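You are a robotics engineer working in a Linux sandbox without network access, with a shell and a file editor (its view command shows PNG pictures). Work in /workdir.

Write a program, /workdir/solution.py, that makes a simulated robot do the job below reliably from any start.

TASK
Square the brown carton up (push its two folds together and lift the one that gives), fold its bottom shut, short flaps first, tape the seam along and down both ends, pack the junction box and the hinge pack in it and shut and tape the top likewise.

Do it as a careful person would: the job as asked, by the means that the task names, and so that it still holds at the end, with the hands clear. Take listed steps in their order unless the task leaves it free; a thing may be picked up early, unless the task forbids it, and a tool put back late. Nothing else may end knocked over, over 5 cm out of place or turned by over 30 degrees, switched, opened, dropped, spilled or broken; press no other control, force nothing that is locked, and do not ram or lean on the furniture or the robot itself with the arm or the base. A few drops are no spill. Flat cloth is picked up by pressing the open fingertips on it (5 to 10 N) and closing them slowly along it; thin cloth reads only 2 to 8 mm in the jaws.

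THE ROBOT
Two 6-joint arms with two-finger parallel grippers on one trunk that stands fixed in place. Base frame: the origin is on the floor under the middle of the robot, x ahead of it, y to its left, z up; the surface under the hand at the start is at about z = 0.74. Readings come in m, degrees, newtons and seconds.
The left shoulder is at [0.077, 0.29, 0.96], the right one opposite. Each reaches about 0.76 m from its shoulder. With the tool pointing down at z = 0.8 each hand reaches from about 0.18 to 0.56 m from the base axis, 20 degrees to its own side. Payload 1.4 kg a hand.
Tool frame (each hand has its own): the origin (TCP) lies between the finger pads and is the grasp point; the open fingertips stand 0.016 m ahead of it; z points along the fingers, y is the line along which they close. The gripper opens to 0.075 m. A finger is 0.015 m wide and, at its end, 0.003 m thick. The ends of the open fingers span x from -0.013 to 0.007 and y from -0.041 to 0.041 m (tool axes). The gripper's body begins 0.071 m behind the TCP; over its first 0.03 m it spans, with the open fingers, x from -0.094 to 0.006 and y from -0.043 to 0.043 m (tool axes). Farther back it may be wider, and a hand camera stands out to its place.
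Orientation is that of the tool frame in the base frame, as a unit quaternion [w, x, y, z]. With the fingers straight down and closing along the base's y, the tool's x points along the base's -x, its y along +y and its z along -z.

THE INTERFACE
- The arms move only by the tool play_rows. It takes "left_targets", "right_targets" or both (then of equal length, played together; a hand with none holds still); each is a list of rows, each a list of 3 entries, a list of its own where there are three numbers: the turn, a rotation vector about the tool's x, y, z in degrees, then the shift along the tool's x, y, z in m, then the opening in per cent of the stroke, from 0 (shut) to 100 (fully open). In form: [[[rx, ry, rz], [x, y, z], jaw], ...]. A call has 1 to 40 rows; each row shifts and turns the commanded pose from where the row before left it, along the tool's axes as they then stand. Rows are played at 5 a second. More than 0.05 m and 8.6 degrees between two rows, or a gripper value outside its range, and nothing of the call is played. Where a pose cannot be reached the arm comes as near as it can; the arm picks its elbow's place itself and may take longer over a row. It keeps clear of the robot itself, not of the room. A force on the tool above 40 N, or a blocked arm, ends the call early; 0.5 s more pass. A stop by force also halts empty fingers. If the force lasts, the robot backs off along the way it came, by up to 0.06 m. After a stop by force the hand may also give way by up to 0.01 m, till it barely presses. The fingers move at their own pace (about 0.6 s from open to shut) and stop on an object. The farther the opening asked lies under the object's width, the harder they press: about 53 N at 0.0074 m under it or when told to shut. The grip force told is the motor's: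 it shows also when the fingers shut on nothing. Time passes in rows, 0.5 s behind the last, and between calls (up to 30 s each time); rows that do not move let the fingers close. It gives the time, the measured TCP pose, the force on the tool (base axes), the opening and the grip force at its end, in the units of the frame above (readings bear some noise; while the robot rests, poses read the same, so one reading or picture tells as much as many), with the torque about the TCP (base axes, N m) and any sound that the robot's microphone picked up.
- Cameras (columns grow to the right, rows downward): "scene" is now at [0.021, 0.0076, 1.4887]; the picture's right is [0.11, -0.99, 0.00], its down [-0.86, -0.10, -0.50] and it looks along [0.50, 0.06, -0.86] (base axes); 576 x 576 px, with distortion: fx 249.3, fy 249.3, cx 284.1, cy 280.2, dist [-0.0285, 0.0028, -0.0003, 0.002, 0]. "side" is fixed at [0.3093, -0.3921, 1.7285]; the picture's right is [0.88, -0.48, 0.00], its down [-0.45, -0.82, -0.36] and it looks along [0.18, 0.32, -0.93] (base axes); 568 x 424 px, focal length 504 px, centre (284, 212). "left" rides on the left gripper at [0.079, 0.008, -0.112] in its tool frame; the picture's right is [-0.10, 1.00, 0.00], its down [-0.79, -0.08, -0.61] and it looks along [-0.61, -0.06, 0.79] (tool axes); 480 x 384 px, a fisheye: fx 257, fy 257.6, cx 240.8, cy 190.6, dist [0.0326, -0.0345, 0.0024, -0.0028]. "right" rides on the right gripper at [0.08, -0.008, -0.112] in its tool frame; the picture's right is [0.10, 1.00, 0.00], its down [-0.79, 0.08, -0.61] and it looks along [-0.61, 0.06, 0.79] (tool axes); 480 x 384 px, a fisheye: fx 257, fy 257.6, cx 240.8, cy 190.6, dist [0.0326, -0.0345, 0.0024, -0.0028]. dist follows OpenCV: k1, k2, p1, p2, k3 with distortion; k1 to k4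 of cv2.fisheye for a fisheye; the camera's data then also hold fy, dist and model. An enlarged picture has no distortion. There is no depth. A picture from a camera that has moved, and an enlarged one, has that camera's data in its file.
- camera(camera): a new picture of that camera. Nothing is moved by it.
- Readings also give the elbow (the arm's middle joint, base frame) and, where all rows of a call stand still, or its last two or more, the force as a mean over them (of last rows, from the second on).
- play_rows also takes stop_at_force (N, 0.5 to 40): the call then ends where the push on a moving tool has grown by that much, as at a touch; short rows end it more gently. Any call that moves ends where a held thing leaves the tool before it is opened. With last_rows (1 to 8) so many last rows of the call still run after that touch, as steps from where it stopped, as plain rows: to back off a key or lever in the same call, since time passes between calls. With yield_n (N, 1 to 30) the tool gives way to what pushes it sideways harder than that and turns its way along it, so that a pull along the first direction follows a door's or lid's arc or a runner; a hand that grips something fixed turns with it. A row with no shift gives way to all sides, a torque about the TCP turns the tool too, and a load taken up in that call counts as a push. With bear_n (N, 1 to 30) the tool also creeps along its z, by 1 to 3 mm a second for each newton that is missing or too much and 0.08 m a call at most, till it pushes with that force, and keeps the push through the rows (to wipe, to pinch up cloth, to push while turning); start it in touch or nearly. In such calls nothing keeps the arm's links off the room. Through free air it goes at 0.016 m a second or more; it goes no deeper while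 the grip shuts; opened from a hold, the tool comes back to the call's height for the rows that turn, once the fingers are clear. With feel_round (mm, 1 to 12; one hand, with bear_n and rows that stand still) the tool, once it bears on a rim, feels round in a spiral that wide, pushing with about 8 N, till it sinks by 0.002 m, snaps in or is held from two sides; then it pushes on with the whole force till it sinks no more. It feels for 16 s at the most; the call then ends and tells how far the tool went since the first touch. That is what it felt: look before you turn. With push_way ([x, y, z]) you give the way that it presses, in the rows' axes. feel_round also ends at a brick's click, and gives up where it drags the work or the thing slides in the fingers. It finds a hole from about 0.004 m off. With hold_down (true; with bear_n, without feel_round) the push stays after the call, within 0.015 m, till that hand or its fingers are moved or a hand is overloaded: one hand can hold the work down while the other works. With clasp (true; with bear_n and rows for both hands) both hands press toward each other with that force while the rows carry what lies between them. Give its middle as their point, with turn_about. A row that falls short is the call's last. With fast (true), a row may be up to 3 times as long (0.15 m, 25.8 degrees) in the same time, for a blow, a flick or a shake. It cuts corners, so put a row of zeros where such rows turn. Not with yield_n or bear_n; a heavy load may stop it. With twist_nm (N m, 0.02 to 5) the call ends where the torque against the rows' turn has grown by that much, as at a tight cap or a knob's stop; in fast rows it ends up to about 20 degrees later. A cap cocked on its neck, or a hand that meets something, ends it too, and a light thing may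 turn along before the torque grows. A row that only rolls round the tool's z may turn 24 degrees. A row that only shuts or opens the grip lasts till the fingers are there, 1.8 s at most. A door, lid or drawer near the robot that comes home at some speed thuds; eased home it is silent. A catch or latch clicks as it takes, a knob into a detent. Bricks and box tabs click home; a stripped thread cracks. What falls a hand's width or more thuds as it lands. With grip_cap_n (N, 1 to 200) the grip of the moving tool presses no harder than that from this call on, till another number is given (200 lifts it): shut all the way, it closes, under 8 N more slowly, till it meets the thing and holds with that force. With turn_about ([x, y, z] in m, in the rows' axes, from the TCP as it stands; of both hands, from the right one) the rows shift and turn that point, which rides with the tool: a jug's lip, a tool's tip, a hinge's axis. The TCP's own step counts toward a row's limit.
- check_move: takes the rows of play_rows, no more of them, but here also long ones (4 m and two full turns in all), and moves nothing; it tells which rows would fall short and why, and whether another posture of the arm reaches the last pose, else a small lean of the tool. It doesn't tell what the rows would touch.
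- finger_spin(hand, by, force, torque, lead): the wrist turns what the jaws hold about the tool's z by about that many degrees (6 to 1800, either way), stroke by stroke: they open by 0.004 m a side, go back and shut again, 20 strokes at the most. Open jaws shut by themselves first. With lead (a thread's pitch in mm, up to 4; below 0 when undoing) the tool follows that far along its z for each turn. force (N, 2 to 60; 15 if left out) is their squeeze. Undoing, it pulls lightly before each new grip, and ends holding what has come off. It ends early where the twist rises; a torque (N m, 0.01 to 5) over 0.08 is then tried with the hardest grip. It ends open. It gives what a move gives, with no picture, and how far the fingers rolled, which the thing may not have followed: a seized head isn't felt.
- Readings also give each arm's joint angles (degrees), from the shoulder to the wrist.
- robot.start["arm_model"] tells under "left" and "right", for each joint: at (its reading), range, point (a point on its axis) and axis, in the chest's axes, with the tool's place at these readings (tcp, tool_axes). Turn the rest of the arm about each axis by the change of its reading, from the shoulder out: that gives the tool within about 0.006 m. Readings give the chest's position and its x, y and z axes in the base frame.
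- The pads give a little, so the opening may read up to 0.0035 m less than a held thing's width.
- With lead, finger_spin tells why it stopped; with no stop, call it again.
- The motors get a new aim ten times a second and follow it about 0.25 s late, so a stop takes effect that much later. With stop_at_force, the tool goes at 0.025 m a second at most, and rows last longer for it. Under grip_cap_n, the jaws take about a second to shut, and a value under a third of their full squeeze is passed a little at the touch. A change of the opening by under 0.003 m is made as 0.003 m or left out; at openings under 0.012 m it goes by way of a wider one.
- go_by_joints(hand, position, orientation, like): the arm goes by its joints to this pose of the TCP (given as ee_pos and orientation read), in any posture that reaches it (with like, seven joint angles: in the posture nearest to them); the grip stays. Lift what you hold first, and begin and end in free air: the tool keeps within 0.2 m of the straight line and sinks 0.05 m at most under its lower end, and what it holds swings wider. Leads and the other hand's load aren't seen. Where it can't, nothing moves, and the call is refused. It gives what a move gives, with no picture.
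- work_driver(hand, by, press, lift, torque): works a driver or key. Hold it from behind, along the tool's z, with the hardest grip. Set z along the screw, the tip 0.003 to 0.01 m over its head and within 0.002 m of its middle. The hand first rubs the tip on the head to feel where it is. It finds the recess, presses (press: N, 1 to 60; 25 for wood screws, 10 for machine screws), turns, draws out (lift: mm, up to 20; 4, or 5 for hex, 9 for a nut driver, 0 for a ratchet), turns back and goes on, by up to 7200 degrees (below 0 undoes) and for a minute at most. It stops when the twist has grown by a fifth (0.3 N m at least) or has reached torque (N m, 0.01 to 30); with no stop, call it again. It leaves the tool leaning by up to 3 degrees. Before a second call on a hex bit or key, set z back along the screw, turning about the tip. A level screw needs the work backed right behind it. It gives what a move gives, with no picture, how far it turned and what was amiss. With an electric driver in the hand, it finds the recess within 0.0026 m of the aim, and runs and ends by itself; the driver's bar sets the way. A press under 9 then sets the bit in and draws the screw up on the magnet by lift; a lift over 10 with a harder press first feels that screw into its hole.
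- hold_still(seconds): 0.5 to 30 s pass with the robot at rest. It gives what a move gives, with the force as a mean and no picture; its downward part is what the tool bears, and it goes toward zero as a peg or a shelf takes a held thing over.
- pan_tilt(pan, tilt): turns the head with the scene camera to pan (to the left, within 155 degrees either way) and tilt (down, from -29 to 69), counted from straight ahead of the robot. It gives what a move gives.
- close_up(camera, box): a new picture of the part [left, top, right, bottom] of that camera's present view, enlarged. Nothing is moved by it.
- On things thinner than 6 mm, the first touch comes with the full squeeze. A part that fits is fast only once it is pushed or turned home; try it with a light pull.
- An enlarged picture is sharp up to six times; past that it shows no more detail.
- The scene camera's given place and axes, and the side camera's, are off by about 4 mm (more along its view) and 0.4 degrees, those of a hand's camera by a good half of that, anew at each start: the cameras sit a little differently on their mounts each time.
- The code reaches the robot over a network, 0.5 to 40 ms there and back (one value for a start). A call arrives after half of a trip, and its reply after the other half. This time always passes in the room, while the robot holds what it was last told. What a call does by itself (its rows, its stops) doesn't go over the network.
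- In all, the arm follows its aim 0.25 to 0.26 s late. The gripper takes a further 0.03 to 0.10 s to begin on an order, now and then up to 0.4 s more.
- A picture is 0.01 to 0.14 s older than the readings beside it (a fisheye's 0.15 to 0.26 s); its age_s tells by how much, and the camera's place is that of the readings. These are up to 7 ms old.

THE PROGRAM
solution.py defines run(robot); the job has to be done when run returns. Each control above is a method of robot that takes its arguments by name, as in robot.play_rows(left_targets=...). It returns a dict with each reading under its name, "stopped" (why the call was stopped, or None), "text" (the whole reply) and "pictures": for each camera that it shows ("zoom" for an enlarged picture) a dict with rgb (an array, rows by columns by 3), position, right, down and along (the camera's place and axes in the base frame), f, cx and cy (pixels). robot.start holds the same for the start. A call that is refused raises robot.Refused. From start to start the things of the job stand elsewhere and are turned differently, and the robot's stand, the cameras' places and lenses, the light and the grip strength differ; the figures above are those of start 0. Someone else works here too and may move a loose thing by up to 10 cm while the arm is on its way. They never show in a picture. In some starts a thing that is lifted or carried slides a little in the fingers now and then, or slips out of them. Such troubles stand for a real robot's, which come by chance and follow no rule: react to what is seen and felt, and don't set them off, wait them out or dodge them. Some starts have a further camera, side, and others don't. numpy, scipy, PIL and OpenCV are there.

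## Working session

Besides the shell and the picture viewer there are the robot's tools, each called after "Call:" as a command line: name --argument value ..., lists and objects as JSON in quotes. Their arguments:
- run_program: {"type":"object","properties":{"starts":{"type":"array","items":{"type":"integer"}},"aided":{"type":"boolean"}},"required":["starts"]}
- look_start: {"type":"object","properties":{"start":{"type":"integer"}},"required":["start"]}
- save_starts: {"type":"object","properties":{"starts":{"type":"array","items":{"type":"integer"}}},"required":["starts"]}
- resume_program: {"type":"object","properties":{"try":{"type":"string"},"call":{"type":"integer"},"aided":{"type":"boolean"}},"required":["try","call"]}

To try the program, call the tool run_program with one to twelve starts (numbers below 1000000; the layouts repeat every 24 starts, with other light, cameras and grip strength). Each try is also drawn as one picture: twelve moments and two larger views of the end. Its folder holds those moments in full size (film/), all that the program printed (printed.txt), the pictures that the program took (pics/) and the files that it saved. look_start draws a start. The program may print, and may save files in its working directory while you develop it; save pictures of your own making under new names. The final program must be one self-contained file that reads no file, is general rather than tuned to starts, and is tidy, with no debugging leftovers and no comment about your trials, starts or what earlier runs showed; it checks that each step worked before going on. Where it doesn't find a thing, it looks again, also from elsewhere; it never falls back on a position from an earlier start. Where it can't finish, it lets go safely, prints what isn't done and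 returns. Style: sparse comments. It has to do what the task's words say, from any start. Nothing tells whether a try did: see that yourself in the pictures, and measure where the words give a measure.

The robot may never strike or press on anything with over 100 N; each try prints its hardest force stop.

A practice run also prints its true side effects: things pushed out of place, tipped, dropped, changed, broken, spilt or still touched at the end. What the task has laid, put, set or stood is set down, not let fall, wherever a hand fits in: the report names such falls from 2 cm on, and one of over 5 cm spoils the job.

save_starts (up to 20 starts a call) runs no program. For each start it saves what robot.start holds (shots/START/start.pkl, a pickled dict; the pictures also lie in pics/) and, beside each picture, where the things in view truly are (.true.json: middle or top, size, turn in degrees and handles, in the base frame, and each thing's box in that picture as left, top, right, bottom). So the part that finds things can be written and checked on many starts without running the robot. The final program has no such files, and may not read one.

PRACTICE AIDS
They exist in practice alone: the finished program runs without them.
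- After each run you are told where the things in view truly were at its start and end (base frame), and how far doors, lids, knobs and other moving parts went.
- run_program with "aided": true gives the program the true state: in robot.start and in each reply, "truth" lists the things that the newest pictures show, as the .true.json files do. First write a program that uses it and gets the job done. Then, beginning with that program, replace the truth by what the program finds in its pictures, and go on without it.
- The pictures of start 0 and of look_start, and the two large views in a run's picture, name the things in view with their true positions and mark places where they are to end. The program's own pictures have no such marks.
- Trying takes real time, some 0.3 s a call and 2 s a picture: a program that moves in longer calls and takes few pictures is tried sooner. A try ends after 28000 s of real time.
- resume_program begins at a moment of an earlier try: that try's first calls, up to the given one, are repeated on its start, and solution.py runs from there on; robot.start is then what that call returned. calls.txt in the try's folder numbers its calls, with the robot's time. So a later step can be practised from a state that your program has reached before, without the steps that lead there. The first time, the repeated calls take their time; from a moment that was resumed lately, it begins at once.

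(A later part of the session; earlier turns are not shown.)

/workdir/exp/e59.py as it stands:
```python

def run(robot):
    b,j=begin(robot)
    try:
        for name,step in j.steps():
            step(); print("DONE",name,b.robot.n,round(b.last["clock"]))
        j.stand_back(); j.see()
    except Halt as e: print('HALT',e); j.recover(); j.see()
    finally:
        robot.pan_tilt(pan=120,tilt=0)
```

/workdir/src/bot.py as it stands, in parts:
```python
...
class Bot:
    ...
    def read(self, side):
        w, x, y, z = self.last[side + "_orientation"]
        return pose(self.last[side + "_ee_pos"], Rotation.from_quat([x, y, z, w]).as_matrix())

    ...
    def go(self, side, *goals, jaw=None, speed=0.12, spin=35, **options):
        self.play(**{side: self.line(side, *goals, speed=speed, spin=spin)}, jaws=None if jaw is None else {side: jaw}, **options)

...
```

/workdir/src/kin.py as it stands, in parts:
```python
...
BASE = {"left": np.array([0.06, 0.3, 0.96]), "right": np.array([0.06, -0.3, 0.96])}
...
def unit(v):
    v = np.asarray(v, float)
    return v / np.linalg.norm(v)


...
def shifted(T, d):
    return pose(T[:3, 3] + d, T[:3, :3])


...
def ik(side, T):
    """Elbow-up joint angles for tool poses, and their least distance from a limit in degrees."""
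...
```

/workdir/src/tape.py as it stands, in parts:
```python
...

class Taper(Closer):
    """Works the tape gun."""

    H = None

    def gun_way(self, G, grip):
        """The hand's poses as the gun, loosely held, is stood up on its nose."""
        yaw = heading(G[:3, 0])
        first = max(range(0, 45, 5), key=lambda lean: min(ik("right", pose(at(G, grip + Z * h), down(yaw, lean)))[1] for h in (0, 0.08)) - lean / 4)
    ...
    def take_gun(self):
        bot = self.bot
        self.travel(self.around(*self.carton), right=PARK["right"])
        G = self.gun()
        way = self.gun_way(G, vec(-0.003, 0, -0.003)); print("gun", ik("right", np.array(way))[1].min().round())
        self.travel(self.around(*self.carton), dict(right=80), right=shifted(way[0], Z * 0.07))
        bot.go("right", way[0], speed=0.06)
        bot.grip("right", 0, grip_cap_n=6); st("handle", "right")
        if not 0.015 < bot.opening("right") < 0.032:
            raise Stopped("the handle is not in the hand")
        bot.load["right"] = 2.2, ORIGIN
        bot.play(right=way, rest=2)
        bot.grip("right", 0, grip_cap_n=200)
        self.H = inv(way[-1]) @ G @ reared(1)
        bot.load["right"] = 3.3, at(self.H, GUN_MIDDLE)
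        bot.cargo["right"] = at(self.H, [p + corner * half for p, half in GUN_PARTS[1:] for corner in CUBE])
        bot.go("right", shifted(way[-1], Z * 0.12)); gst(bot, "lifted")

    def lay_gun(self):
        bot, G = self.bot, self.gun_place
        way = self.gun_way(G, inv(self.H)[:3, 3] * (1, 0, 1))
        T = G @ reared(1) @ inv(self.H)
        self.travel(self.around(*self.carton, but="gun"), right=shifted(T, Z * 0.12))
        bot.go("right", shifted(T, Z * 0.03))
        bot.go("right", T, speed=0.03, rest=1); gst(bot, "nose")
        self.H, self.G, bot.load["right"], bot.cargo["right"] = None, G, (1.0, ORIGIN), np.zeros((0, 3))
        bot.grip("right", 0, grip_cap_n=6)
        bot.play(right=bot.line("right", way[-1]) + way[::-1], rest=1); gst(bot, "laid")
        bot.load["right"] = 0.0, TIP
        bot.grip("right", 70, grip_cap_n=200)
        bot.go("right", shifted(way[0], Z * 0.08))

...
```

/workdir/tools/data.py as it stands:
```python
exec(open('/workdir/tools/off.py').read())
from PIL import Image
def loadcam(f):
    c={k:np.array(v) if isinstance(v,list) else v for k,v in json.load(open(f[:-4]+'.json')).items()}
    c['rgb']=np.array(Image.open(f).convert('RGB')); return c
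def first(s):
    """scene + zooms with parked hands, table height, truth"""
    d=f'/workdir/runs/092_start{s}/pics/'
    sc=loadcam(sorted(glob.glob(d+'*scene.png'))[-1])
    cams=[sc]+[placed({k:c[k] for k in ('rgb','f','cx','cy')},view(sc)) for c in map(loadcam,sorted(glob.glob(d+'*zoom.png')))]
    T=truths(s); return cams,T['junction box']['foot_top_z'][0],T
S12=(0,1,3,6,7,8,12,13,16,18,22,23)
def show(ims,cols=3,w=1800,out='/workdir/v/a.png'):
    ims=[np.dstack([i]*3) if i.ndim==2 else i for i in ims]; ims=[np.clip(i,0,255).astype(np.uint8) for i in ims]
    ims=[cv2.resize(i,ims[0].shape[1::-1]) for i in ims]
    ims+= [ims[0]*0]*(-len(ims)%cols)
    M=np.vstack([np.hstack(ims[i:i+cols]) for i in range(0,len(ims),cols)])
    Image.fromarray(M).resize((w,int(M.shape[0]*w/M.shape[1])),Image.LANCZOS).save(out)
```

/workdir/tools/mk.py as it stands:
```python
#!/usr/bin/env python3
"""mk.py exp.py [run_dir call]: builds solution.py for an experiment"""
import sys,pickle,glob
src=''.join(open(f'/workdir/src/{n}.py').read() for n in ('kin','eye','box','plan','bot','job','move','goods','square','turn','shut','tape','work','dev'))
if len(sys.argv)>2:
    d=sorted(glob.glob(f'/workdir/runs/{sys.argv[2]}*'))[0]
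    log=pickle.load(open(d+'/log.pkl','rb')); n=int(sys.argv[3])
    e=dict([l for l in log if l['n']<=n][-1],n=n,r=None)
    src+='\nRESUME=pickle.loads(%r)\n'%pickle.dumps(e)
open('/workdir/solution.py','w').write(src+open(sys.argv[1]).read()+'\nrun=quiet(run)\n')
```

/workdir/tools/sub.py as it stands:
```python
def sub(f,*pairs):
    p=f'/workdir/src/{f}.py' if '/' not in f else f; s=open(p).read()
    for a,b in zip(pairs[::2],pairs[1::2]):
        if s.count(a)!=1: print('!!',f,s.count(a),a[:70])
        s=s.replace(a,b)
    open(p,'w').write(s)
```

```bash
cd /workdir && cat src/job.py src/shut.py
```

```text
SIGN = {"left": 1, "right": -1}
PARK = {"left": pose((0.2, 0.47, 1.0), down(50, 10)), "right": pose((0.12, -0.5, 1.0), down(-70, 10))}
SURVEY = ((0.44, 0.12, -0.28, 0.92, 0, 15, 0), (0.33, 0.12, -0.22, 0.97, -20, 30, -20), (0.36, 0.3, -0.48, 0.9, -50, 20, -50),
          (0.48, 0.28, -0.44, 0.88, -85, 5, -85), (0.5, 0.24, -0.2, 0.95, -60, 45, -10), (0.44, 0.2, -0.08, 0.9, -95, 35, -80),
          (0.5, 0.14, -0.12, 0.88, -25, 40, -30), (0.42, -0.04, -0.34, 0.9, -10, 45, -75), (0.42, 0.07, -0.33, 0.9, 55, 20, -20),
          (0.46, 0.26, -0.42, 0.85, -85, 52, -5))
GOODS = {"hinge pack": vec(0.085, 0.05, 0.034) / 2, "junction box": vec(0.102, 0.054, 0.042) / 2}
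WHOLE = vec(0.52, -0.1, 0.74), 1.2
GUN_HEIGHT = 0.029
GUN_RED = [np.r_[CUBE * (0.0625, 0.012, 0.01), CUBE * (0.0625, 0.007, 0.015)] + X * 0.002,
           np.column_stack([*arc(0.036, np.arange(0, 360, 15)), np.zeros(24)]) + (0.126, 0.027, 0.025)]


def planar(x, z):
    return pose((x[0], x[1], z), rot(Z, x[2]))


def corners(solids):
    return [at(P, CUBE * half) for P, half in solids]


class Job:
    def __init__(self, bot):
        self.bot, self.robot = bot, bot.robot
        self.z, self.things = 0.74, {}

    def move(self, jaws=None, rest=0, **goals):
        self.bot.play(**{s: self.bot.swing(s, T) for s, T in goals.items()}, jaws=jaws, rest=rest)

    def zoom(self, point, size):
        u, v = project(self.scene, point)
        half = size / 2 * self.scene["f"] / ((point - self.scene["position"]) @ self.scene["along"])
        box = np.clip([u - half, v - half, u + half, v + half], 0, self.pixels).round().astype(int).tolist()
        cam = self.robot.close_up(camera="scene", box=box)["pictures"]["zoom"]
        return placed({k: cam[k] for k in ("rgb", "f", "cx", "cy")}, view(self.scene))

    def look(self, point, size):
        """An enlarged picture with masks of what stands on the bench in it."""
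        cam = self.zoom(point, size)
        clear = 1 - cover(cam, corners([self.leaflet]))
        bench = cover(cam, [at(self.bench, (CUBE + (1, -1, 0)) * (0.3, 0.57, 0) + (0.005, -0.005, 0))])
        bench &= 1 - cover(cam, [part for s in SIDES for part in limbs(s, self.bot.hand(s), self.bot.opening(s))])
        return dict(cam, shade=shade(cam["rgb"]), bench=bench, **{k: mask * clear for k, mask in kinds(cam["rgb"], self.wood).items()})

    def glance(self, side):
        mount, wood = self.eyes[side]
        cam = placed(dict(self.robot.camera(camera=side)["pictures"][side].items()), self.bot.hand(side) @ mount)
        return dict(cam, **kinds(cam["rgb"], wood))

    def chart(self, top):
        """Finds the bench's near left corner and the leaflet in the top view; gives where the bench is bare."""
        self.wood = commonest(tint(top[200:480, 300:900]))
        stuff = kinds(top, self.wood)
        front = front_edge(top, stuff, vec(0.55, -0.15, self.z))
        x, y, _ = np.moveaxis(at(inv(front), grid(self.z)), -1, 0)
        wooden = np.histogram(y, np.arange(0, 1, 0.005), weights=(1 - stuff["grey"] - stuff["blue"]) * (abs(x - 0.25) < 0.25))[0]
        end = 0.005 * np.argmax(wooden < 0.35 * wooden.max())
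        self.bench, y = front @ pose(Y * end), y - end
        paper = cv2.morphologyEx(np.uint8(stuff["grey"] * (x > 0.2) * (x < 0.62) * (y < -0.02) * (y > -1.1)), cv2.MORPH_OPEN, np.ones((5, 5)))
        outline = max(cv2.findContours(paper, cv2.RETR_EXTERNAL, cv2.CHAIN_APPROX_SIMPLE)[0], key=cv2.contourArea)
        ring = [grid(self.z)[i, j] for (j, i), in cv2.approxPolyDP(cv2.convexHull(outline), 6, True)]
        a, b = max(zip(ring, np.roll(ring, -1, 0)), key=lambda edge: edge[1][1] - edge[0][1])
        self.foot = pose((a + b) / 2, rot(Z, heading(b - a) - 90))
        self.leaflet = self.foot @ pose(R=rot(Y, 27)) @ pose((0.008, 0, 0.148)), vec(0.012, np.linalg.norm(b - a) / 2 + 0.005, 0.155)
        return (stuff["wood"] > 0) & (x > 0) & (y < 0)

    def survey(self):
        bot = self.bot
        self.move(**PARK)
        self.robot.pan_tilt(pan=-10, tilt=58)
        self.scene = dict(self.robot.camera(camera="scene")["pictures"]["scene"].items())
        self.pixels = len(self.scene["rgb"])
        cams = [self.scene] + [self.zoom(vec(0.52, y, self.z), 0.55) for y in (0.2, -0.48, -0.14)]
        top = mosaic(cams, self.z)
        bare = cv2.medianBlur(np.uint8(self.chart(top)), 9) > 0
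        shots, slips = [], {s: [] for s in SIDES}
        for x, *ys, z, yaw, lean, toward in SURVEY:
            goals = {s: pose((x, y, z), down(SIGN[s] * yaw, lean, SIGN[s] * toward)) for s, y in zip(SIDES, ys)}
            near = max(0.05 - clearance(s, T, [self.leaflet], 0.075, bot.cargo[s]) for s, T in goals.items())
            self.move(rest=1, **{s: shifted(T, -X * max(near, 0) * 1.3) for s, T in goals.items()})
            for s in SIDES:
                cam = dict(self.robot.camera(camera=s)["pictures"][s].items())
                q, mount = ik(s, bot.read(s))[0], inv(bot.read(s)) @ view(cam)
                guess = placed(cam, fk(s, q + np.mean(slips[s] or [0], 0)) @ mount)
                found = locate(guess, top, self.z, bare, (30 if slips[s] else 80, 8, 3))
                if found:
                    shots.append((s, q, mount, cam, *found[1:]))
                    slips[s].append(ik(s, view(found[0]) @ inv(mount))[0] - q)
        if min(map(len, slips.values())) < 3:
            raise Halt("the hand cameras do not make out the bench")
        doubt = [max(1, np.linalg.norm(logm(fk(s, np.mean(slips[s], 0))[:3, :3] @ FLANGE.T)) / 0.055) for s in SIDES]
        self.scene, self.z, bot.errors = calibrate(self.scene, self.z, shots, doubt)
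        self.chart(mosaic([placed(cam, view(self.scene)) for cam in cams], self.z))
        self.scene.pop("rgb")
        SLIP.update({s: arm[:6] for s, arm in bot.errors.items()})
        print("calib", [len(s[4]) for s in shots], np.round(doubt, 1), "z", round(self.z, 4), [np.degrees(a[:6]).round(1) for a in bot.errors.values()]); self.shots = shots if hasattr(bot, "fake") else None
        bot.cmd = {s: bot.hand(s) for s in SIDES}
        self.eyes = {s: (nudged(mount, bot.errors[s][18:]), np.median(tint(cam["rgb"])[tuple(np.int32(pixels).T[::-1])], 0))
                     for s, _, mount, cam, _, pixels in shots[::-1]}
        self.move(**PARK)
        cam = self.look(*WHOLE)
        self.G = self.find_gun(cam)[1]
        self.carton = self.find_flat(self.look(self.find_flat(cam)[:3, 3] - Z * 0.07, 0.5)), 2, np.zeros(8)
        for name in GOODS:
            self.things[name] = self.find_good(cam, name)[1:]
            self.good(name)
        self.gun_place = self.gun()

    def find_flat(self, cam):
        shapes = corners((pose(Z * (SHORT / 2 + BOARD)) @ P, half) for P, half in boards(2, np.zeros(8)))
        weight = cam["card"] - cam["wood"]
        _, x = seek(cam, lambda x: covered(cam, at(planar(x, self.z), shapes), weight), cam["card"], Z * self.z, 0.25, range(-180, 0, 15))
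        slots = np.array([(-0.03, v, 0.011) for v in np.r_[0.055:0.11:0.005, -0.11:-0.055:0.005]])
        light = lambda x: np.min([sample(cam, at(planar(x, self.z), slots + X * u)[None])[0].mean() for u in np.arange(-0.004, 0.0041, 0.001)])
        return planar(min(x, x + (0, 0, 180), key=light), self.z + SHORT / 2 + BOARD)

    def find_good(self, cam, name):
        """The junction box is a mirror: only its top differs from the bench."""
        others = cover(cam, corners((P, half + 0.002) for n, (P, half) in self.things.items() if n != name))
        pale, best = (cam["grey"] + cam["blue"]) * cam["bench"] * (1 - others), (0,)
        weight = pale - cam["wood"] - cam["card"] + (cam["blue"] if name == "hinge pack" else 0)
        for half in (GOODS[name], GOODS[name][[0, 2, 1]]):
            def score(x):
                box = at(planar(x, self.z + half[2]), CUBE * half)
                return cv2.mean(weight, cover(cam, [box if name == "hinge pack" else box[1::2]]))[0] + contrast(cam, box[[1, 3, 7, 5, 1]])
            value, x = seek(cam, score, pale * cam["blue"] if name == "hinge pack" else pale, Z * (self.z + 1.6 * half[2]), 0.07, range(0, 180, 15), 3)
            if value > best[0]:
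                best = value, planar(x, self.z + half[2]), half
        return best

    def find_gun(self, cam):
        weight = cam["red"] - cam["wood"] - cam["tape"] - cam["card"]
        score = lambda x: covered(cam, [at(planar(x, self.z + GUN_HEIGHT), s) for s in GUN_RED], weight)
        value, x = seek(cam, score, cam["red"], vec(0.07, 0.012, self.z + 0.045), 0.2, range(-180, 180, 15))
        return value / max(cam["red"].sum(), 500), planar(x, self.z + GUN_HEIGHT)

    def find_carton(self, cam, K, angle, flaps):
        weight, posture = cam["card"] - cam["wood"], pose(Z * K[2, 3], K[:3, :3])
        shapes = at(posture, corners(boards(angle, flaps)))
        score = lambda x, shapes: covered(cam, at(planar(x, 0), shapes), weight) / cam["f"] ** 2
        _, x = seek(cam, lambda x: score(x, shapes), cam["card"], shapes.mean((0, 1)), 0.22, range(-36, 37, 12))
        x = climb(lambda x: score(x, at(posture, corners(boards(x[3], flaps)))), np.r_[x, angle], vec(0.004, 0.004, 2, 4))[1]
        mask = cover(cam, at(planar(x, 0) @ posture, corners(boards(x[3], flaps))))
        seen = (cam["card"] * mask).sum()
        return (seen - (cam["wood"] * mask).sum()) / max((cam["card"] * (cam["bench"] | mask)).sum(), 0.4 * mask.sum(), 1), planar(x, 0) @ posture, x[3], flaps

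    def search(self, name, find, point, size, enough):
        """Looks where the thing was, and failing that over the whole bench with the arms drawn aside."""
        found = find(self.look(point, size))
        if found[0] < enough or np.linalg.norm(found[1][:2, 3] - point[:2]) > size / 4:
            print("!! again", name, found[0])
            if found[0] < enough:
                self.stand_back()
                found = find(self.look(*WHOLE))
            found = find(self.look(found[1][:3, 3], size * 1.2))
            if found[0] < enough * 0.8:
                raise Halt(f"the {name} is not to be seen")
        if found[0] < enough * 1.1: print(f"<{name} {found[0]:.2f}>", end=" ")
        return found[1:]

    def good(self, name):
        self.things[name] = self.search(name, lambda cam: self.find_good(cam, name), self.things[name][0][:3, 3], 0.32, 1.35)
        return self.things[name]

    def gun(self):
        self.G, = self.search("tape gun", self.find_gun, at(self.G, X * 0.06), 0.45, 0.75)
        return self.G

    def see(self, *beliefs):
        """The carton's pose, the angle of its walls and those of its flaps, in whichever believed posture fits best."""
        beliefs = beliefs or [self.carton]
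        find = lambda cam: max((self.find_carton(cam, *belief) for belief in beliefs), key=lambda found: found[0])
        K, angle, flaps = self.search("carton", find, beliefs[0][0][:3, 3], 0.46, 0.85)
        if K[1, 0] > 0 and K[2, 1] > 0.7:
            K, flaps = K @ pose((0, 0, arc(SHORT, angle)[1] - SHORT), rot(Y, 180)), flaps[[2, 3, 0, 1, 6, 7, 4, 5]]
        self.carton = K, angle, flaps
        return self.carton


ENDS = dict(left=7, right=5)
ROLLED = 63


def rim(K, angle, i):
    """The middle of the crease of the standing carton's upper flap i; x points inward and z up."""
    W = K @ boards(angle, ())[i % 4][0]
    return pose(at(W, Y * CREASES[i % 2]), rot(Z, heading(W[:3, 2])))


def astride(flip, lean, tilt):
    """The tool in the axes of a rim, closing across it."""
    return rot(Y, -lean) @ down(flip * 90, tilt)


class Closer(Turner):
    """Shuts the upper end of the standing carton."""

    holding = None

    def fold(self, K, angle, flaps, top=100):
        """Folds both short flaps in, each with the pad of an open finger."""
        bot, start = self.bot, min(flaps[5], flaps[7])

        def hand(s, tilt, a, gap=0.002, force=0.0):
            E = rim(K, angle, ENDS[s])
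            R = E[:3, :3] @ astride(SIGN[s], np.interp(a, (0, 60), (25, 35)), tilt)
            point = vec(0.006 * np.clip(tilt / 20, 0, 1), SIGN[s] * 0.019, 0.016)
            T = tip(at(E, rot(Y, a) @ (-gap, -SIGN[s] * 0.022, 0.051)), R, point)
            return pressing(s, T, E[:3, :3] @ rot(Y, max(a - 10, 0)) @ X * force, point) if force else T, point

        def felt(s):
            x, _, z = at(inv(rim(K, angle, ENDS[s])) @ bot.hand(s), hand(s, tilts[s], 0)[1])
            return vec(z - 0.002, x)

        options = np.arange(0, 45, 4)
        tilts = {s: options[np.argmax(np.min([ease(s, np.array([hand(s, tilt, a)[0] for tilt in options]), self.around(K, angle, bent(flaps, {5: a, 7: a}), but=i), 0.038)
                                              for a in np.linspace(start, top, 4)], 0))] for s, i in ENDS.items()}; print("fold", tilts)
        ready = {s: hand(s, tilts[s], flaps[i], 0.014)[0] for s, i in ENDS.items()}
        self.travel(self.around(K, angle, flaps), dict.fromkeys(SIDES, 51), **{s: shifted(T, Z * 0.03) for s, T in ready.items()})
        bot.play(**{s: bot.line(s, T, hand(s, tilts[s], start, force=1)[0], speed=0.04) for s, T in ready.items()}); st("touch", *SIDES)
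        now, force = start, 2.5
        for _ in range(14):
            aim = min(now + 14, top)
            ok = bot.play(**{s: [blend(bot.cmd[s], hand(s, tilts[s], aim, force=force)[0], t) for t in (0.5, 1)] for s in SIDES})
            now = heading(felt("left") + felt("right")); st(f"fold {now:.0f} {force:.1f}", *SIDES)
            force = np.clip(force + np.clip((aim - now - 3) / 5, -1, 2), 1, 8)
            if not ok or now > top - 6:
                break
        self.robot.hold_still(seconds=3)
        bot.play(**{s: [hand(s, tilts[s], top - 25 * t, force=force * max(0, 0.6 - t))[0] for t in np.linspace(0.2, 1, 5)] for s in SIDES})
        bot.play(**{s: bot.line(s, shifted(bot.cmd[s], Z * 0.05), speed=0.07) for s in SIDES}); st("released", *SIDES)

    def nip(self, K, angle, flaps):
        """Squeezes the right short flap toward its wall so that it stays down."""
        bot, E = self.bot, rim(K, angle, 5)
        options = [(lean, tilt, aside) for lean in (10, 15, 20) for tilt in range(-16, 33, 4) for aside in (0, 0.012, 0.024, 0.036)]
        hand = lambda lean, tilt, aside, inside, h, wide: tip(at(E, (inside, aside, h)), E[:3, :3] @ astride(-1, lean, tilt), vec(0, wide / 2, 0.016))
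        way = (0.036, 0.055, 0.056), (0.036, -0.042, 0.056), (0.028, -0.042, 0.029)
        solids = self.around(K, angle, bent(flaps, {5: 180, 7: 95}))
        score = np.min([ease("right", np.array([hand(*o, *w) for o in options]), solids, w[2] + 0.012) for w in way], 0); print("nip", score.max().round(2), options[score.argmax()])
        over, deep, shut = (hand(*options[score.argmax()], *w) for w in way)
        self.travel(self.around(K, angle, flaps), dict(right=75), right=over)
        bot.go("right", pressing("right", deep, -Z * 2), speed=0.04, rest=1); st("deep", *SIDES)
        bot.settle(right=deep)
        bot.go("right", shifted(bot.cmd["right"], (shut - deep)[:3, 3]), jaw=39, rest=25, grip_cap_n=200); st("nipped", *SIDES)
        bot.go("right", deep, over, jaw=75, speed=0.05); st("free", *SIDES)

    def pinch(self, K, angle, flaps, i):
        """Pinches a long flap at its right corner; gives the hand's way between two angles of the flap."""
        bot, E, flip = self.bot, rim(K, angle, i), i - 5
        hand = lambda lead, tilt, a: E @ pose(rot(Y, a) @ (0, -0.086 * flip, 0.057), astride(flip, -max(a, lead), tilt))
        options = [(lead, tilt) for lead in (-12, 0, 12, 24) for tilt in range(0, 100, 5)]
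        score = np.min([ease("right", np.array([hand(*o, a) for o in options]) @ pose(-Z * back), self.around(K, angle, bent(flaps, {i: a}), but=i), wide)
                        for a, back, wide in ((flaps[i], 0.05, 0.04), (flaps[i], 0, 0.04), (30, 0.05, 0.02), (45, 0, 0), (ROLLED, 0, 0))], 0)
        score = np.minimum(score, 1) - [abs(lead) / 150 + abs(tilt - 65) / 500 for lead, tilt in options]; print("roll", score.max().round(2), options[score.argmax()])
        way = lambda a: hand(*options[score.argmax()], a)
        self.travel(self.around(K, angle, flaps), dict(right=53), right=way(flaps[i]) @ pose(-Z * 0.05))
        bot.go("right", way(flaps[i]), speed=0.06)
        bot.grip("right", 0, grip_cap_n=45); st("pinch", *SIDES)
        return lambda a, b, down: [pressing("right", way(a + t * (b - a)), -Z * np.interp(t, (0, 1), down), ORIGIN) for t in np.linspace(0, 1, 2 + int(abs(b - a) / 5))]

    def lid_hold(self, K, h, aside=0.0, u=-0.068):
        return tip(at(K, (u, HEIGHT + h, aside)), down(heading(K[:3, 0]) + 22, np.interp(np.linalg.norm(K[:2, 3] - BASE["left"][:2]), (0.52, 0.56), (50, 60))), vec(0.006, 0, 0.016))

    def straddle(self, K, angle, flaps):
        aside = FLAP / 2 * (np.sin(np.radians(flaps[4])) - np.sin(np.radians(flaps[6])))
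        self.travel(self.around(K, angle, flaps), dict(left=100), left=self.lid_hold(K, 0.08, aside)); st("over", "left")
        self.bot.go("left", self.lid_hold(K, 0.045, aside), self.lid_hold(K, 0.035), speed=0.04); st("astride", "left")

    def press(self, K):
        """Presses both long flaps flat with the left hand and keeps it there."""
        self.bot.go("left", pressing("left", self.lid_hold(K, 0.015), -Z * 6), speed=0.04, jaw=75); st("on", "left")
        self.bot.go("left", pressing("left", self.lid_hold(K, 0), -Z * 16), speed=0.05, jaw=55, rest=1); st("on", "left")

    def shut(self):
        """Folds the short flaps and then the long ones, each time going on from what is seen; ends with the left hand on the lid."""
        for _ in tries(14, "the flaps do not stay shut"):
            K, angle, flaps = self.see()
            far, right, near, left = flaps[4:]
            if self.pressed():
                return
            after = {}
            with self.guarded():
                if self.bot.force("left")[2] > 10:
                    self.lift_off()
                    after = {4: min(far, 50), 6: min(near, 50)}
                elif max(far, near) < 22 and min(left, right) < 40:
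                    self.fold(K, angle, flaps)
                    after = {5: 55, 7: 55}
                elif far < 22:
                    self.hold_down(-0.025)
                    (self.nip if right < 80 else self.roll_far)(K, angle, flaps)
                    after = {5: 90, 7: 102} if right < 80 else {4: 32}
                else:
                    if near < 22:
                        self.hold_down(0.005)
                    (self.roll_near if near < 42 else self.straddle)(K, angle, flaps)
                    self.press(self.carton[0])
                    after = dict.fromkeys(range(4, 8), 90)
            self.carton = *self.carton[:2], bent(flaps, after)

    def recover(self):
        self.holding = None
        super().recover()

    def hold_down(self, aside):
        """Holds the left short flap down with the left fingertips, so far beyond its middle."""
        bot, (K, angle, flaps) = self.bot, self.carton
        F = rim(K, angle, 7)
        if not self.holding:
            stations = [(at(F, (0.034, v, h)), self.around(K, angle, bent(flaps, {4: far, 5: 90, 6: near}), but=7))
                        for v, h, far, near in ((-0.025, 0.004, 40, 0), (-0.025, 0.004, 64, 0), (0.005, 0.004, 31, 40), (0.005, 0.07, 31, 40))]
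            self.holding = attitude("left", stations, like=down(heading(F[:3, 0]) + 22, 50))[0], None; print("hold", self.holding[0][:, 2].round(1), self.holding[0][:, 0].round(1))
        L, before = self.holding
        hold = lambda v, h: touch(at(F, (0.034, v, h)), Z, L)
        if before == aside:
            return
        if before is None:
            self.travel(self.around(K, angle, flaps), dict(left=0), left=hold(aside, 0.07))
        else:
            bot.go("left", hold(before, 0.016), speed=0.04)
        over = hold(aside, 0.016 + 0.034 / np.tan(np.radians(np.clip(flaps[7], 45, 90))))
        bot.go("left", over, speed=0.05, rest=1)
        fix = (over - bot.hand("left"))[:3, 3] * (1, 1, 0)
        bot.go("left", shifted(hold(aside, 0), fix), pressing("left", shifted(hold(aside, -0.005), fix), -Z * 3), speed=0.04); st("held", "left")
        self.holding = L, aside

    def let_go(self):
        self.bot.grip("right", 25)
        self.bot.go("right", self.bot.cmd["right"] @ pose(-Z * 0.055)); st("free", *SIDES)

    def roll_far(self, K, angle, flaps):
        way = self.pinch(K, angle, flaps, 4)
        self.bot.play(right=way(flaps[4], ROLLED, (0, 2.5)), rest=20); st("rolled", *SIDES)
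        self.bot.play(right=way(ROLLED, 32, (2.5, 0)))
        self.let_go()

    def roll_near(self, K, angle, flaps):
        """Rolls the near flap in and keeps it there till the left hand has caught both long flaps."""
        bot, way = self.bot, self.pinch(K, angle, flaps, 6)
        bot.play(right=way(flaps[6], 42, (0, 3.5))); st("rolled", *SIDES)
        if self.holding:
            bot.go("left", shifted(bot.hand("left") @ pose(-Z * 0.035), Z * 0.055), speed=0.06); st("out", *SIDES)
            self.holding = None
        bot.play(right=way(42, ROLLED, (3.5, 4))); st("rolled", *SIDES)
        self.straddle(*self.see((K, angle, bent(flaps, {6: ROLLED}))))
        bot.play(right=way(ROLLED, 45, (4, 0))); st("back", *SIDES)
        self.let_go()

    def pressed(self):
        """Whether the left hand rests on the flat lid."""
        K, _, flaps = self.carton
        u, h, aside = at(inv(K) @ self.bot.hand("left"), TIP)
        return min(flaps[4], flaps[6]) > 75 and abs(h - HEIGHT) < 0.012 and abs(aside) < 0.017 and abs(u) < 0.095

    def lift_off(self):
        self.bot.go("left", self.bot.hand("left"), shifted(self.bot.hand("left"), Z * 0.08)); st("off")
        self.rest()
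```

```bash
cd /workdir && cat tools/dry.py tools/sum.py; cat src/box.py
```

```text
"""dry.py exp layouts...: kinematic dry run"""
exec(open('/workdir/tools/data.py').read())
import sys,io,contextlib,traceback
LAY=pickle.load(open('/workdir/tools/layouts.pkl','rb'))
class Ideal:
    Refused=Exception
    def __init__(s): s.T={k:PARK[k].copy() for k in SIDES}; s.j={k:100 for k in SIDES}; s.t=0; s.start=s.reply()
    def reply(s):
        r=dict(stopped=None,text='rip',pictures={},clock=s.t)
        for k in SIDES:
            x,y,z,w=Rotation.from_matrix(s.T[k][:3,:3]).as_quat()
            r.update({k+'_ee_pos':s.T[k][:3,3],k+'_orientation':[w,x,y,z],k+'_force':[0,0,0],k+'_opening':max(s.j[k]*0.00075,{18:0.052,6:0.022}.get(getattr(s,'cap',0),0.022 if getattr(s,'gun',0) and k=='right' else 0.003))})
        return r
    def play_rows(s,**a):
        s.cap=a.get('grip_cap_n',getattr(s,'cap',0)); s.gun=(getattr(s,'gun',0) or s.cap==6) and not s.j['right']
        near=1
        for i in range(max(len(a.get(k+'_targets',[])) for k in SIDES)):
            for k in SIDES:
                for w,p,s.j[k] in a.get(k+'_targets',[])[i:i+1]: s.T[k]=s.T[k]@pose(p,expm(np.radians(w)))
            P=[np.r_[at(s.T[k],hull(s.j[k]*0.00075)[0]),forearm(k,s.T[k])] for k in SIDES]; r=np.r_[np.zeros(len(P[0])-6),[LIMB]*6]
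            near=min(near,(np.linalg.norm(P[0][:,None]-P[1],axis=-1)-r-r[:,None]).min())
        if near<0.03: print("HANDS",round(near*1000),[f.name for f in traceback.extract_stack()[-5:-2] if f.name not in('play','go')])
        s.t+=0.5+0.2*max(len(a.get(k+'_targets',[])) for k in SIDES)
        return s.reply()
    def hold_still(s,**k): return s.reply()
    pan_tilt=go_by_joints=hold_still
friction=lambda q:np.zeros(6)
if not os.environ.get('PRESS'): pressing=lambda s,T,*a:T
Dev.after=lambda s:None
class Aided(Work):
    def survey(self):
        vars(self).update(copy.deepcopy(LAY[NOW])); self.gun_place=self.G
        if SPOT: self.choose_spot=lambda:vec(*SPOT,self.z)
    def good(self,name): return self.things[name]
    def gun(self): return self.G
    def see(self,*beliefs):
        K,angle,flaps=(beliefs or [self.carton])[0]
        if K[1, 0] > 0 and K[2, 1] > 0.7: K, flaps = K @ pose(R=rot(Y, 180)), flaps[[2, 3, 0, 1, 6, 7, 4, 5]]
        self.carton=K,angle,flaps; return self.carton
    def glance(self,side): return dict(placed(dict(rgb=np.zeros((9,9,3)),f=1,cx=4,cy=4),pose((0,0,9),down())),**{k:np.zeros((9,9),np.float32) for k in TINTS})
    def there(self,*a): return True
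    def taped(self,*a): return True
    def in_hand(self,*a): pass
    def inside(self,name): return np.linalg.norm(self.things[name][0][:2,3]-self.carton[0][:2,3])<0.08
_b=begin
def begin(r):
    global BOT
    b,j=_b(r); BOT=b; globals().update(st=lambda *a:0,snap=lambda *a:0,gst=lambda *a:0,gs=lambda *a:0,gt=lambda *a:0,gh=lambda *a:0); return b,j
exec(open(sys.argv[1]).read())
for a in sys.argv[2:]:
    NOW,*SPOT=eval(a+','); f=io.StringIO(); t=time.time(); R=Ideal()
    with contextlib.redirect_stdout(f):
        try: run(R)
        except Exception: print(traceback.format_exc()[-400:])
    print(a,f"{R.t:.0f}s cpu {time.time()-t:.0f}:",re.sub(' +',' ',f.getvalue().replace('\n',' | ')))
#!/usr/bin/env python3
"""sum.py [pattern] [n] [run]: last n filtered lines of each start of the newest run, and v/a.png of each start's last zoom"""
import sys,glob,re,subprocess
pat=sys.argv[1] if len(sys.argv)>1 else '!!|HALT|Error'
n=int(sys.argv[2]) if len(sys.argv)>2 else 10
run=sys.argv[3] if len(sys.argv)>3 else sorted(glob.glob('/workdir/runs/*'))[-1].split('/')[-1][:3]
last=[]
for d in sorted(glob.glob(f'/workdir/runs/{run}*')):
    L=[re.sub(r'\[ ','[',re.sub(' +',' ',l.strip()))[:90] for l in open(d+'/out.txt') if re.search(pat,l)]
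    print('##',d.split('/')[-1],f'({len(L)})',' | '.join(L[-n:]))
    last+=sorted(glob.glob(d+'/pics/*zoom.png'),key=lambda f:int(f.split('/')[-1].split('_')[0]))[-1:]
subprocess.run(['python3','/workdir/tools/mont.py','/workdir/v/a.png',str(min(6,len(last))),'280',*last])


LONG, SHORT, FLAP, BOARD = 0.2, 0.14, 0.0714, 0.0035
CREASES = (0.0456, 0.0418)
HEIGHT = CREASES[0] + BOARD / 2


def boards(angle, flaps):
    """The carton's walls, bottom flaps and top flaps as (pose, half sizes); x runs along a long wall, y from bottom to top."""
    c, s = arc(SHORT, angle)
    a, b = vec(-LONG - c, 0, -SHORT) / 2, vec(LONG - c, 0, -SHORT) / 2
    ring = [a, b, b + vec(c, 0, s), a + vec(c, 0, s), a]
    walls, lids = [], []
    for i in range(4):
        along = unit(ring[i + 1] - ring[i])
        W = pose((ring[i] + ring[i + 1]) / 2, frame(np.cross(along, Y), Y)) @ pose(-Z * BOARD / 2)
        walls.append((W, vec((LONG, SHORT)[i % 2] / 2, CREASES[i % 2], BOARD / 2)))
    for i, bend in enumerate(flaps):
        (W, half), end = walls[i % 4], 1 if i > 3 else -1
        lids.append((W @ pose(Y * end * half[1], rot(X, end * bend)) @ pose(Y * end * FLAP / 2), vec(half[0] - 0.003, FLAP / 2, BOARD / 2)))
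    return walls + lids


def upended(K, angle, flaps):
    """The same carton, its other end counted as the top."""
    return K @ pose(R=rot(Z, 180)), 180 - angle, flaps[[4, 7, 6, 5, 0, 3, 2, 1]]


def bent(flaps, changes):
    return np.array([changes.get(i, a) for i, a in enumerate(flaps)], float)
```

```bash
cd /workdir && python3 - <<'E'
exec(open('tools/sub.py').read())
sub('tape','bot.go("right", shifted(way[-1], Z * 0.12)); gst','bot.go("right", shifted(way[-1], Z * 0.03), hoisted(way[-1])); gst',
 'right=shifted(T, Z * 0.12))','right=hoisted(T))',
 'class Taper(Closer):','''def hoisted(T):
    inward = unit((BASE["right"] - T[:3, 3]) * (1, 1, 0))
    return max((shifted(T, Z * 0.1 + inward * d) for d in (0, 0.03, 0.06)), key=lambda T: min(ik("right", T)[1], 8))


class Taper(Closer):''')
E
python3 tools/mk.py exp/e59.py && python3 tools/dry.py exp/e59.py 1 3 | cut -c1-2500
```

```text
1 749s cpu 15: spot [ 0.515 -0.01 0.741] [ 0.515 -0.01 0.741] | DONE find the things 0 0 | grasp 0.99 0 (0, 12, 0) | grasp 1.06 0 (0, 36, 0) | slide 24 {'left': ([-0.14, 0.09], 24), 'right': ([0.0, -0.03], 24)} | DONE square the carton 57 118 | stand -0.03 right (0.025, -45, 1) -16.0 | fold {'left': np.int64(24), 'right': np.int64(16)} | hold [ 0.2 -0.9 -0.3] [-0.8 0.1 -0.6] | nip 0.76 (20, 12, 0.024) | roll 0.87 (12, 80) | roll 0.79 (0, 90) | gun 8.0 | tab 16 | !! limit left -0.5 [-13. 55. -59. 72. 57. 65.] | gun 8.0 | tab 16 | DONE shut and tape the bottom 211 384 | !! limit right -0.7 [ 3. 66. -59. 88. -52. -96.] | catch 0.67 | stand 0.75 left (0, -45, 1) -145.0 | DONE turn the carton over 237 445 | grasp 0.38 2 (-0.012, 24, 0) | grasp 0.44 1 (0, 12, 0) | DONE pack the goods 259 492 | fold {'left': np.int64(16), 'right': np.int64(16)} | hold [-0.1 -0.9 -0.3] [-0. 0.3 -0.9] |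 nip 0.8 (20, 12, 0.024) | roll 0.51 (0, 80) | roll 0.25 (0, 75) | gun 8.0 | tab 16 | !! att left 0.39 | !! att right 0.39 | gun 8.0 | tab 16 | DONE shut and tape the top 407 746 | 
3 757s cpu 15: spot [ 0.475 -0.04 0.733] [ 0.475 -0.04 0.733] | DONE find the things 0 0 | grasp 1.08 0 (0, 6, 0) | grasp 0.08 0 (0, 54, 0) | draw left 0.0 [0. 0.0225 0.016 ] [ 0.48 -0.13 -0.87] | grasp 0.97 0 (0, 30, 0) | slide 9 {'left': ([-0.14, -0.09], 9), 'right': ([0.0, 0.09], 9)} | HANDS 28 ['take_flap'] | HANDS 26 ['take_flap'] | HANDS 24 ['take_flap'] | HANDS 25 ['take_flap'] | HANDS 18 ['take_flap'] | HANDS 18 ['take_flap'] | HANDS 18 ['take_flap'] | HANDS 18 ['take_flap'] | HANDS 22 ['take_flap'] | HANDS 29 ['take_flap'] | DONE square the carton 62 132 | stand 0.55 right (0, -45, 1) -16.0 | fold {'left': np.int64(20), 'right': np.int64(16)} | hold [ 0.2 -0.7 -0.6] [-0.9 -0.4 0.2] | nip 0.76 (20, 12, 0.024) | roll 0.8 (0, 75) | roll 0.51 (0, 90) | gun 55.0 | tab 16 | gun 55.0 | tab 16 | DONE shut and tape the bottom 216 392 | catch 0.67 | stand 0.75 left (0, -45, 1) -145.0 | DONE turn the carton over 242 453 | grasp 0.36 2 (-0.012, 24, 0) | grasp 0.44 1 (0, 12, 0) | DONE pack the goods 264 500 | fold {'left': np.int64(16), 'right': np.int64(16)} | hold [-0.1 -0.9 -0.3] [-0. 0.3 -0.9] | nip 0.8 (20, 12, 0.024) | roll 0.43 (0, 80) | roll 0.28 (0, 75) | !! limit right -1.5 [ -5. 57. -17. 90. -76. -84.] | gun 55.0 | tab 16 | !! att left 0.39 | gun 55.0 | tab 16 | DONE shut and tape the top 412 754 | 
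```

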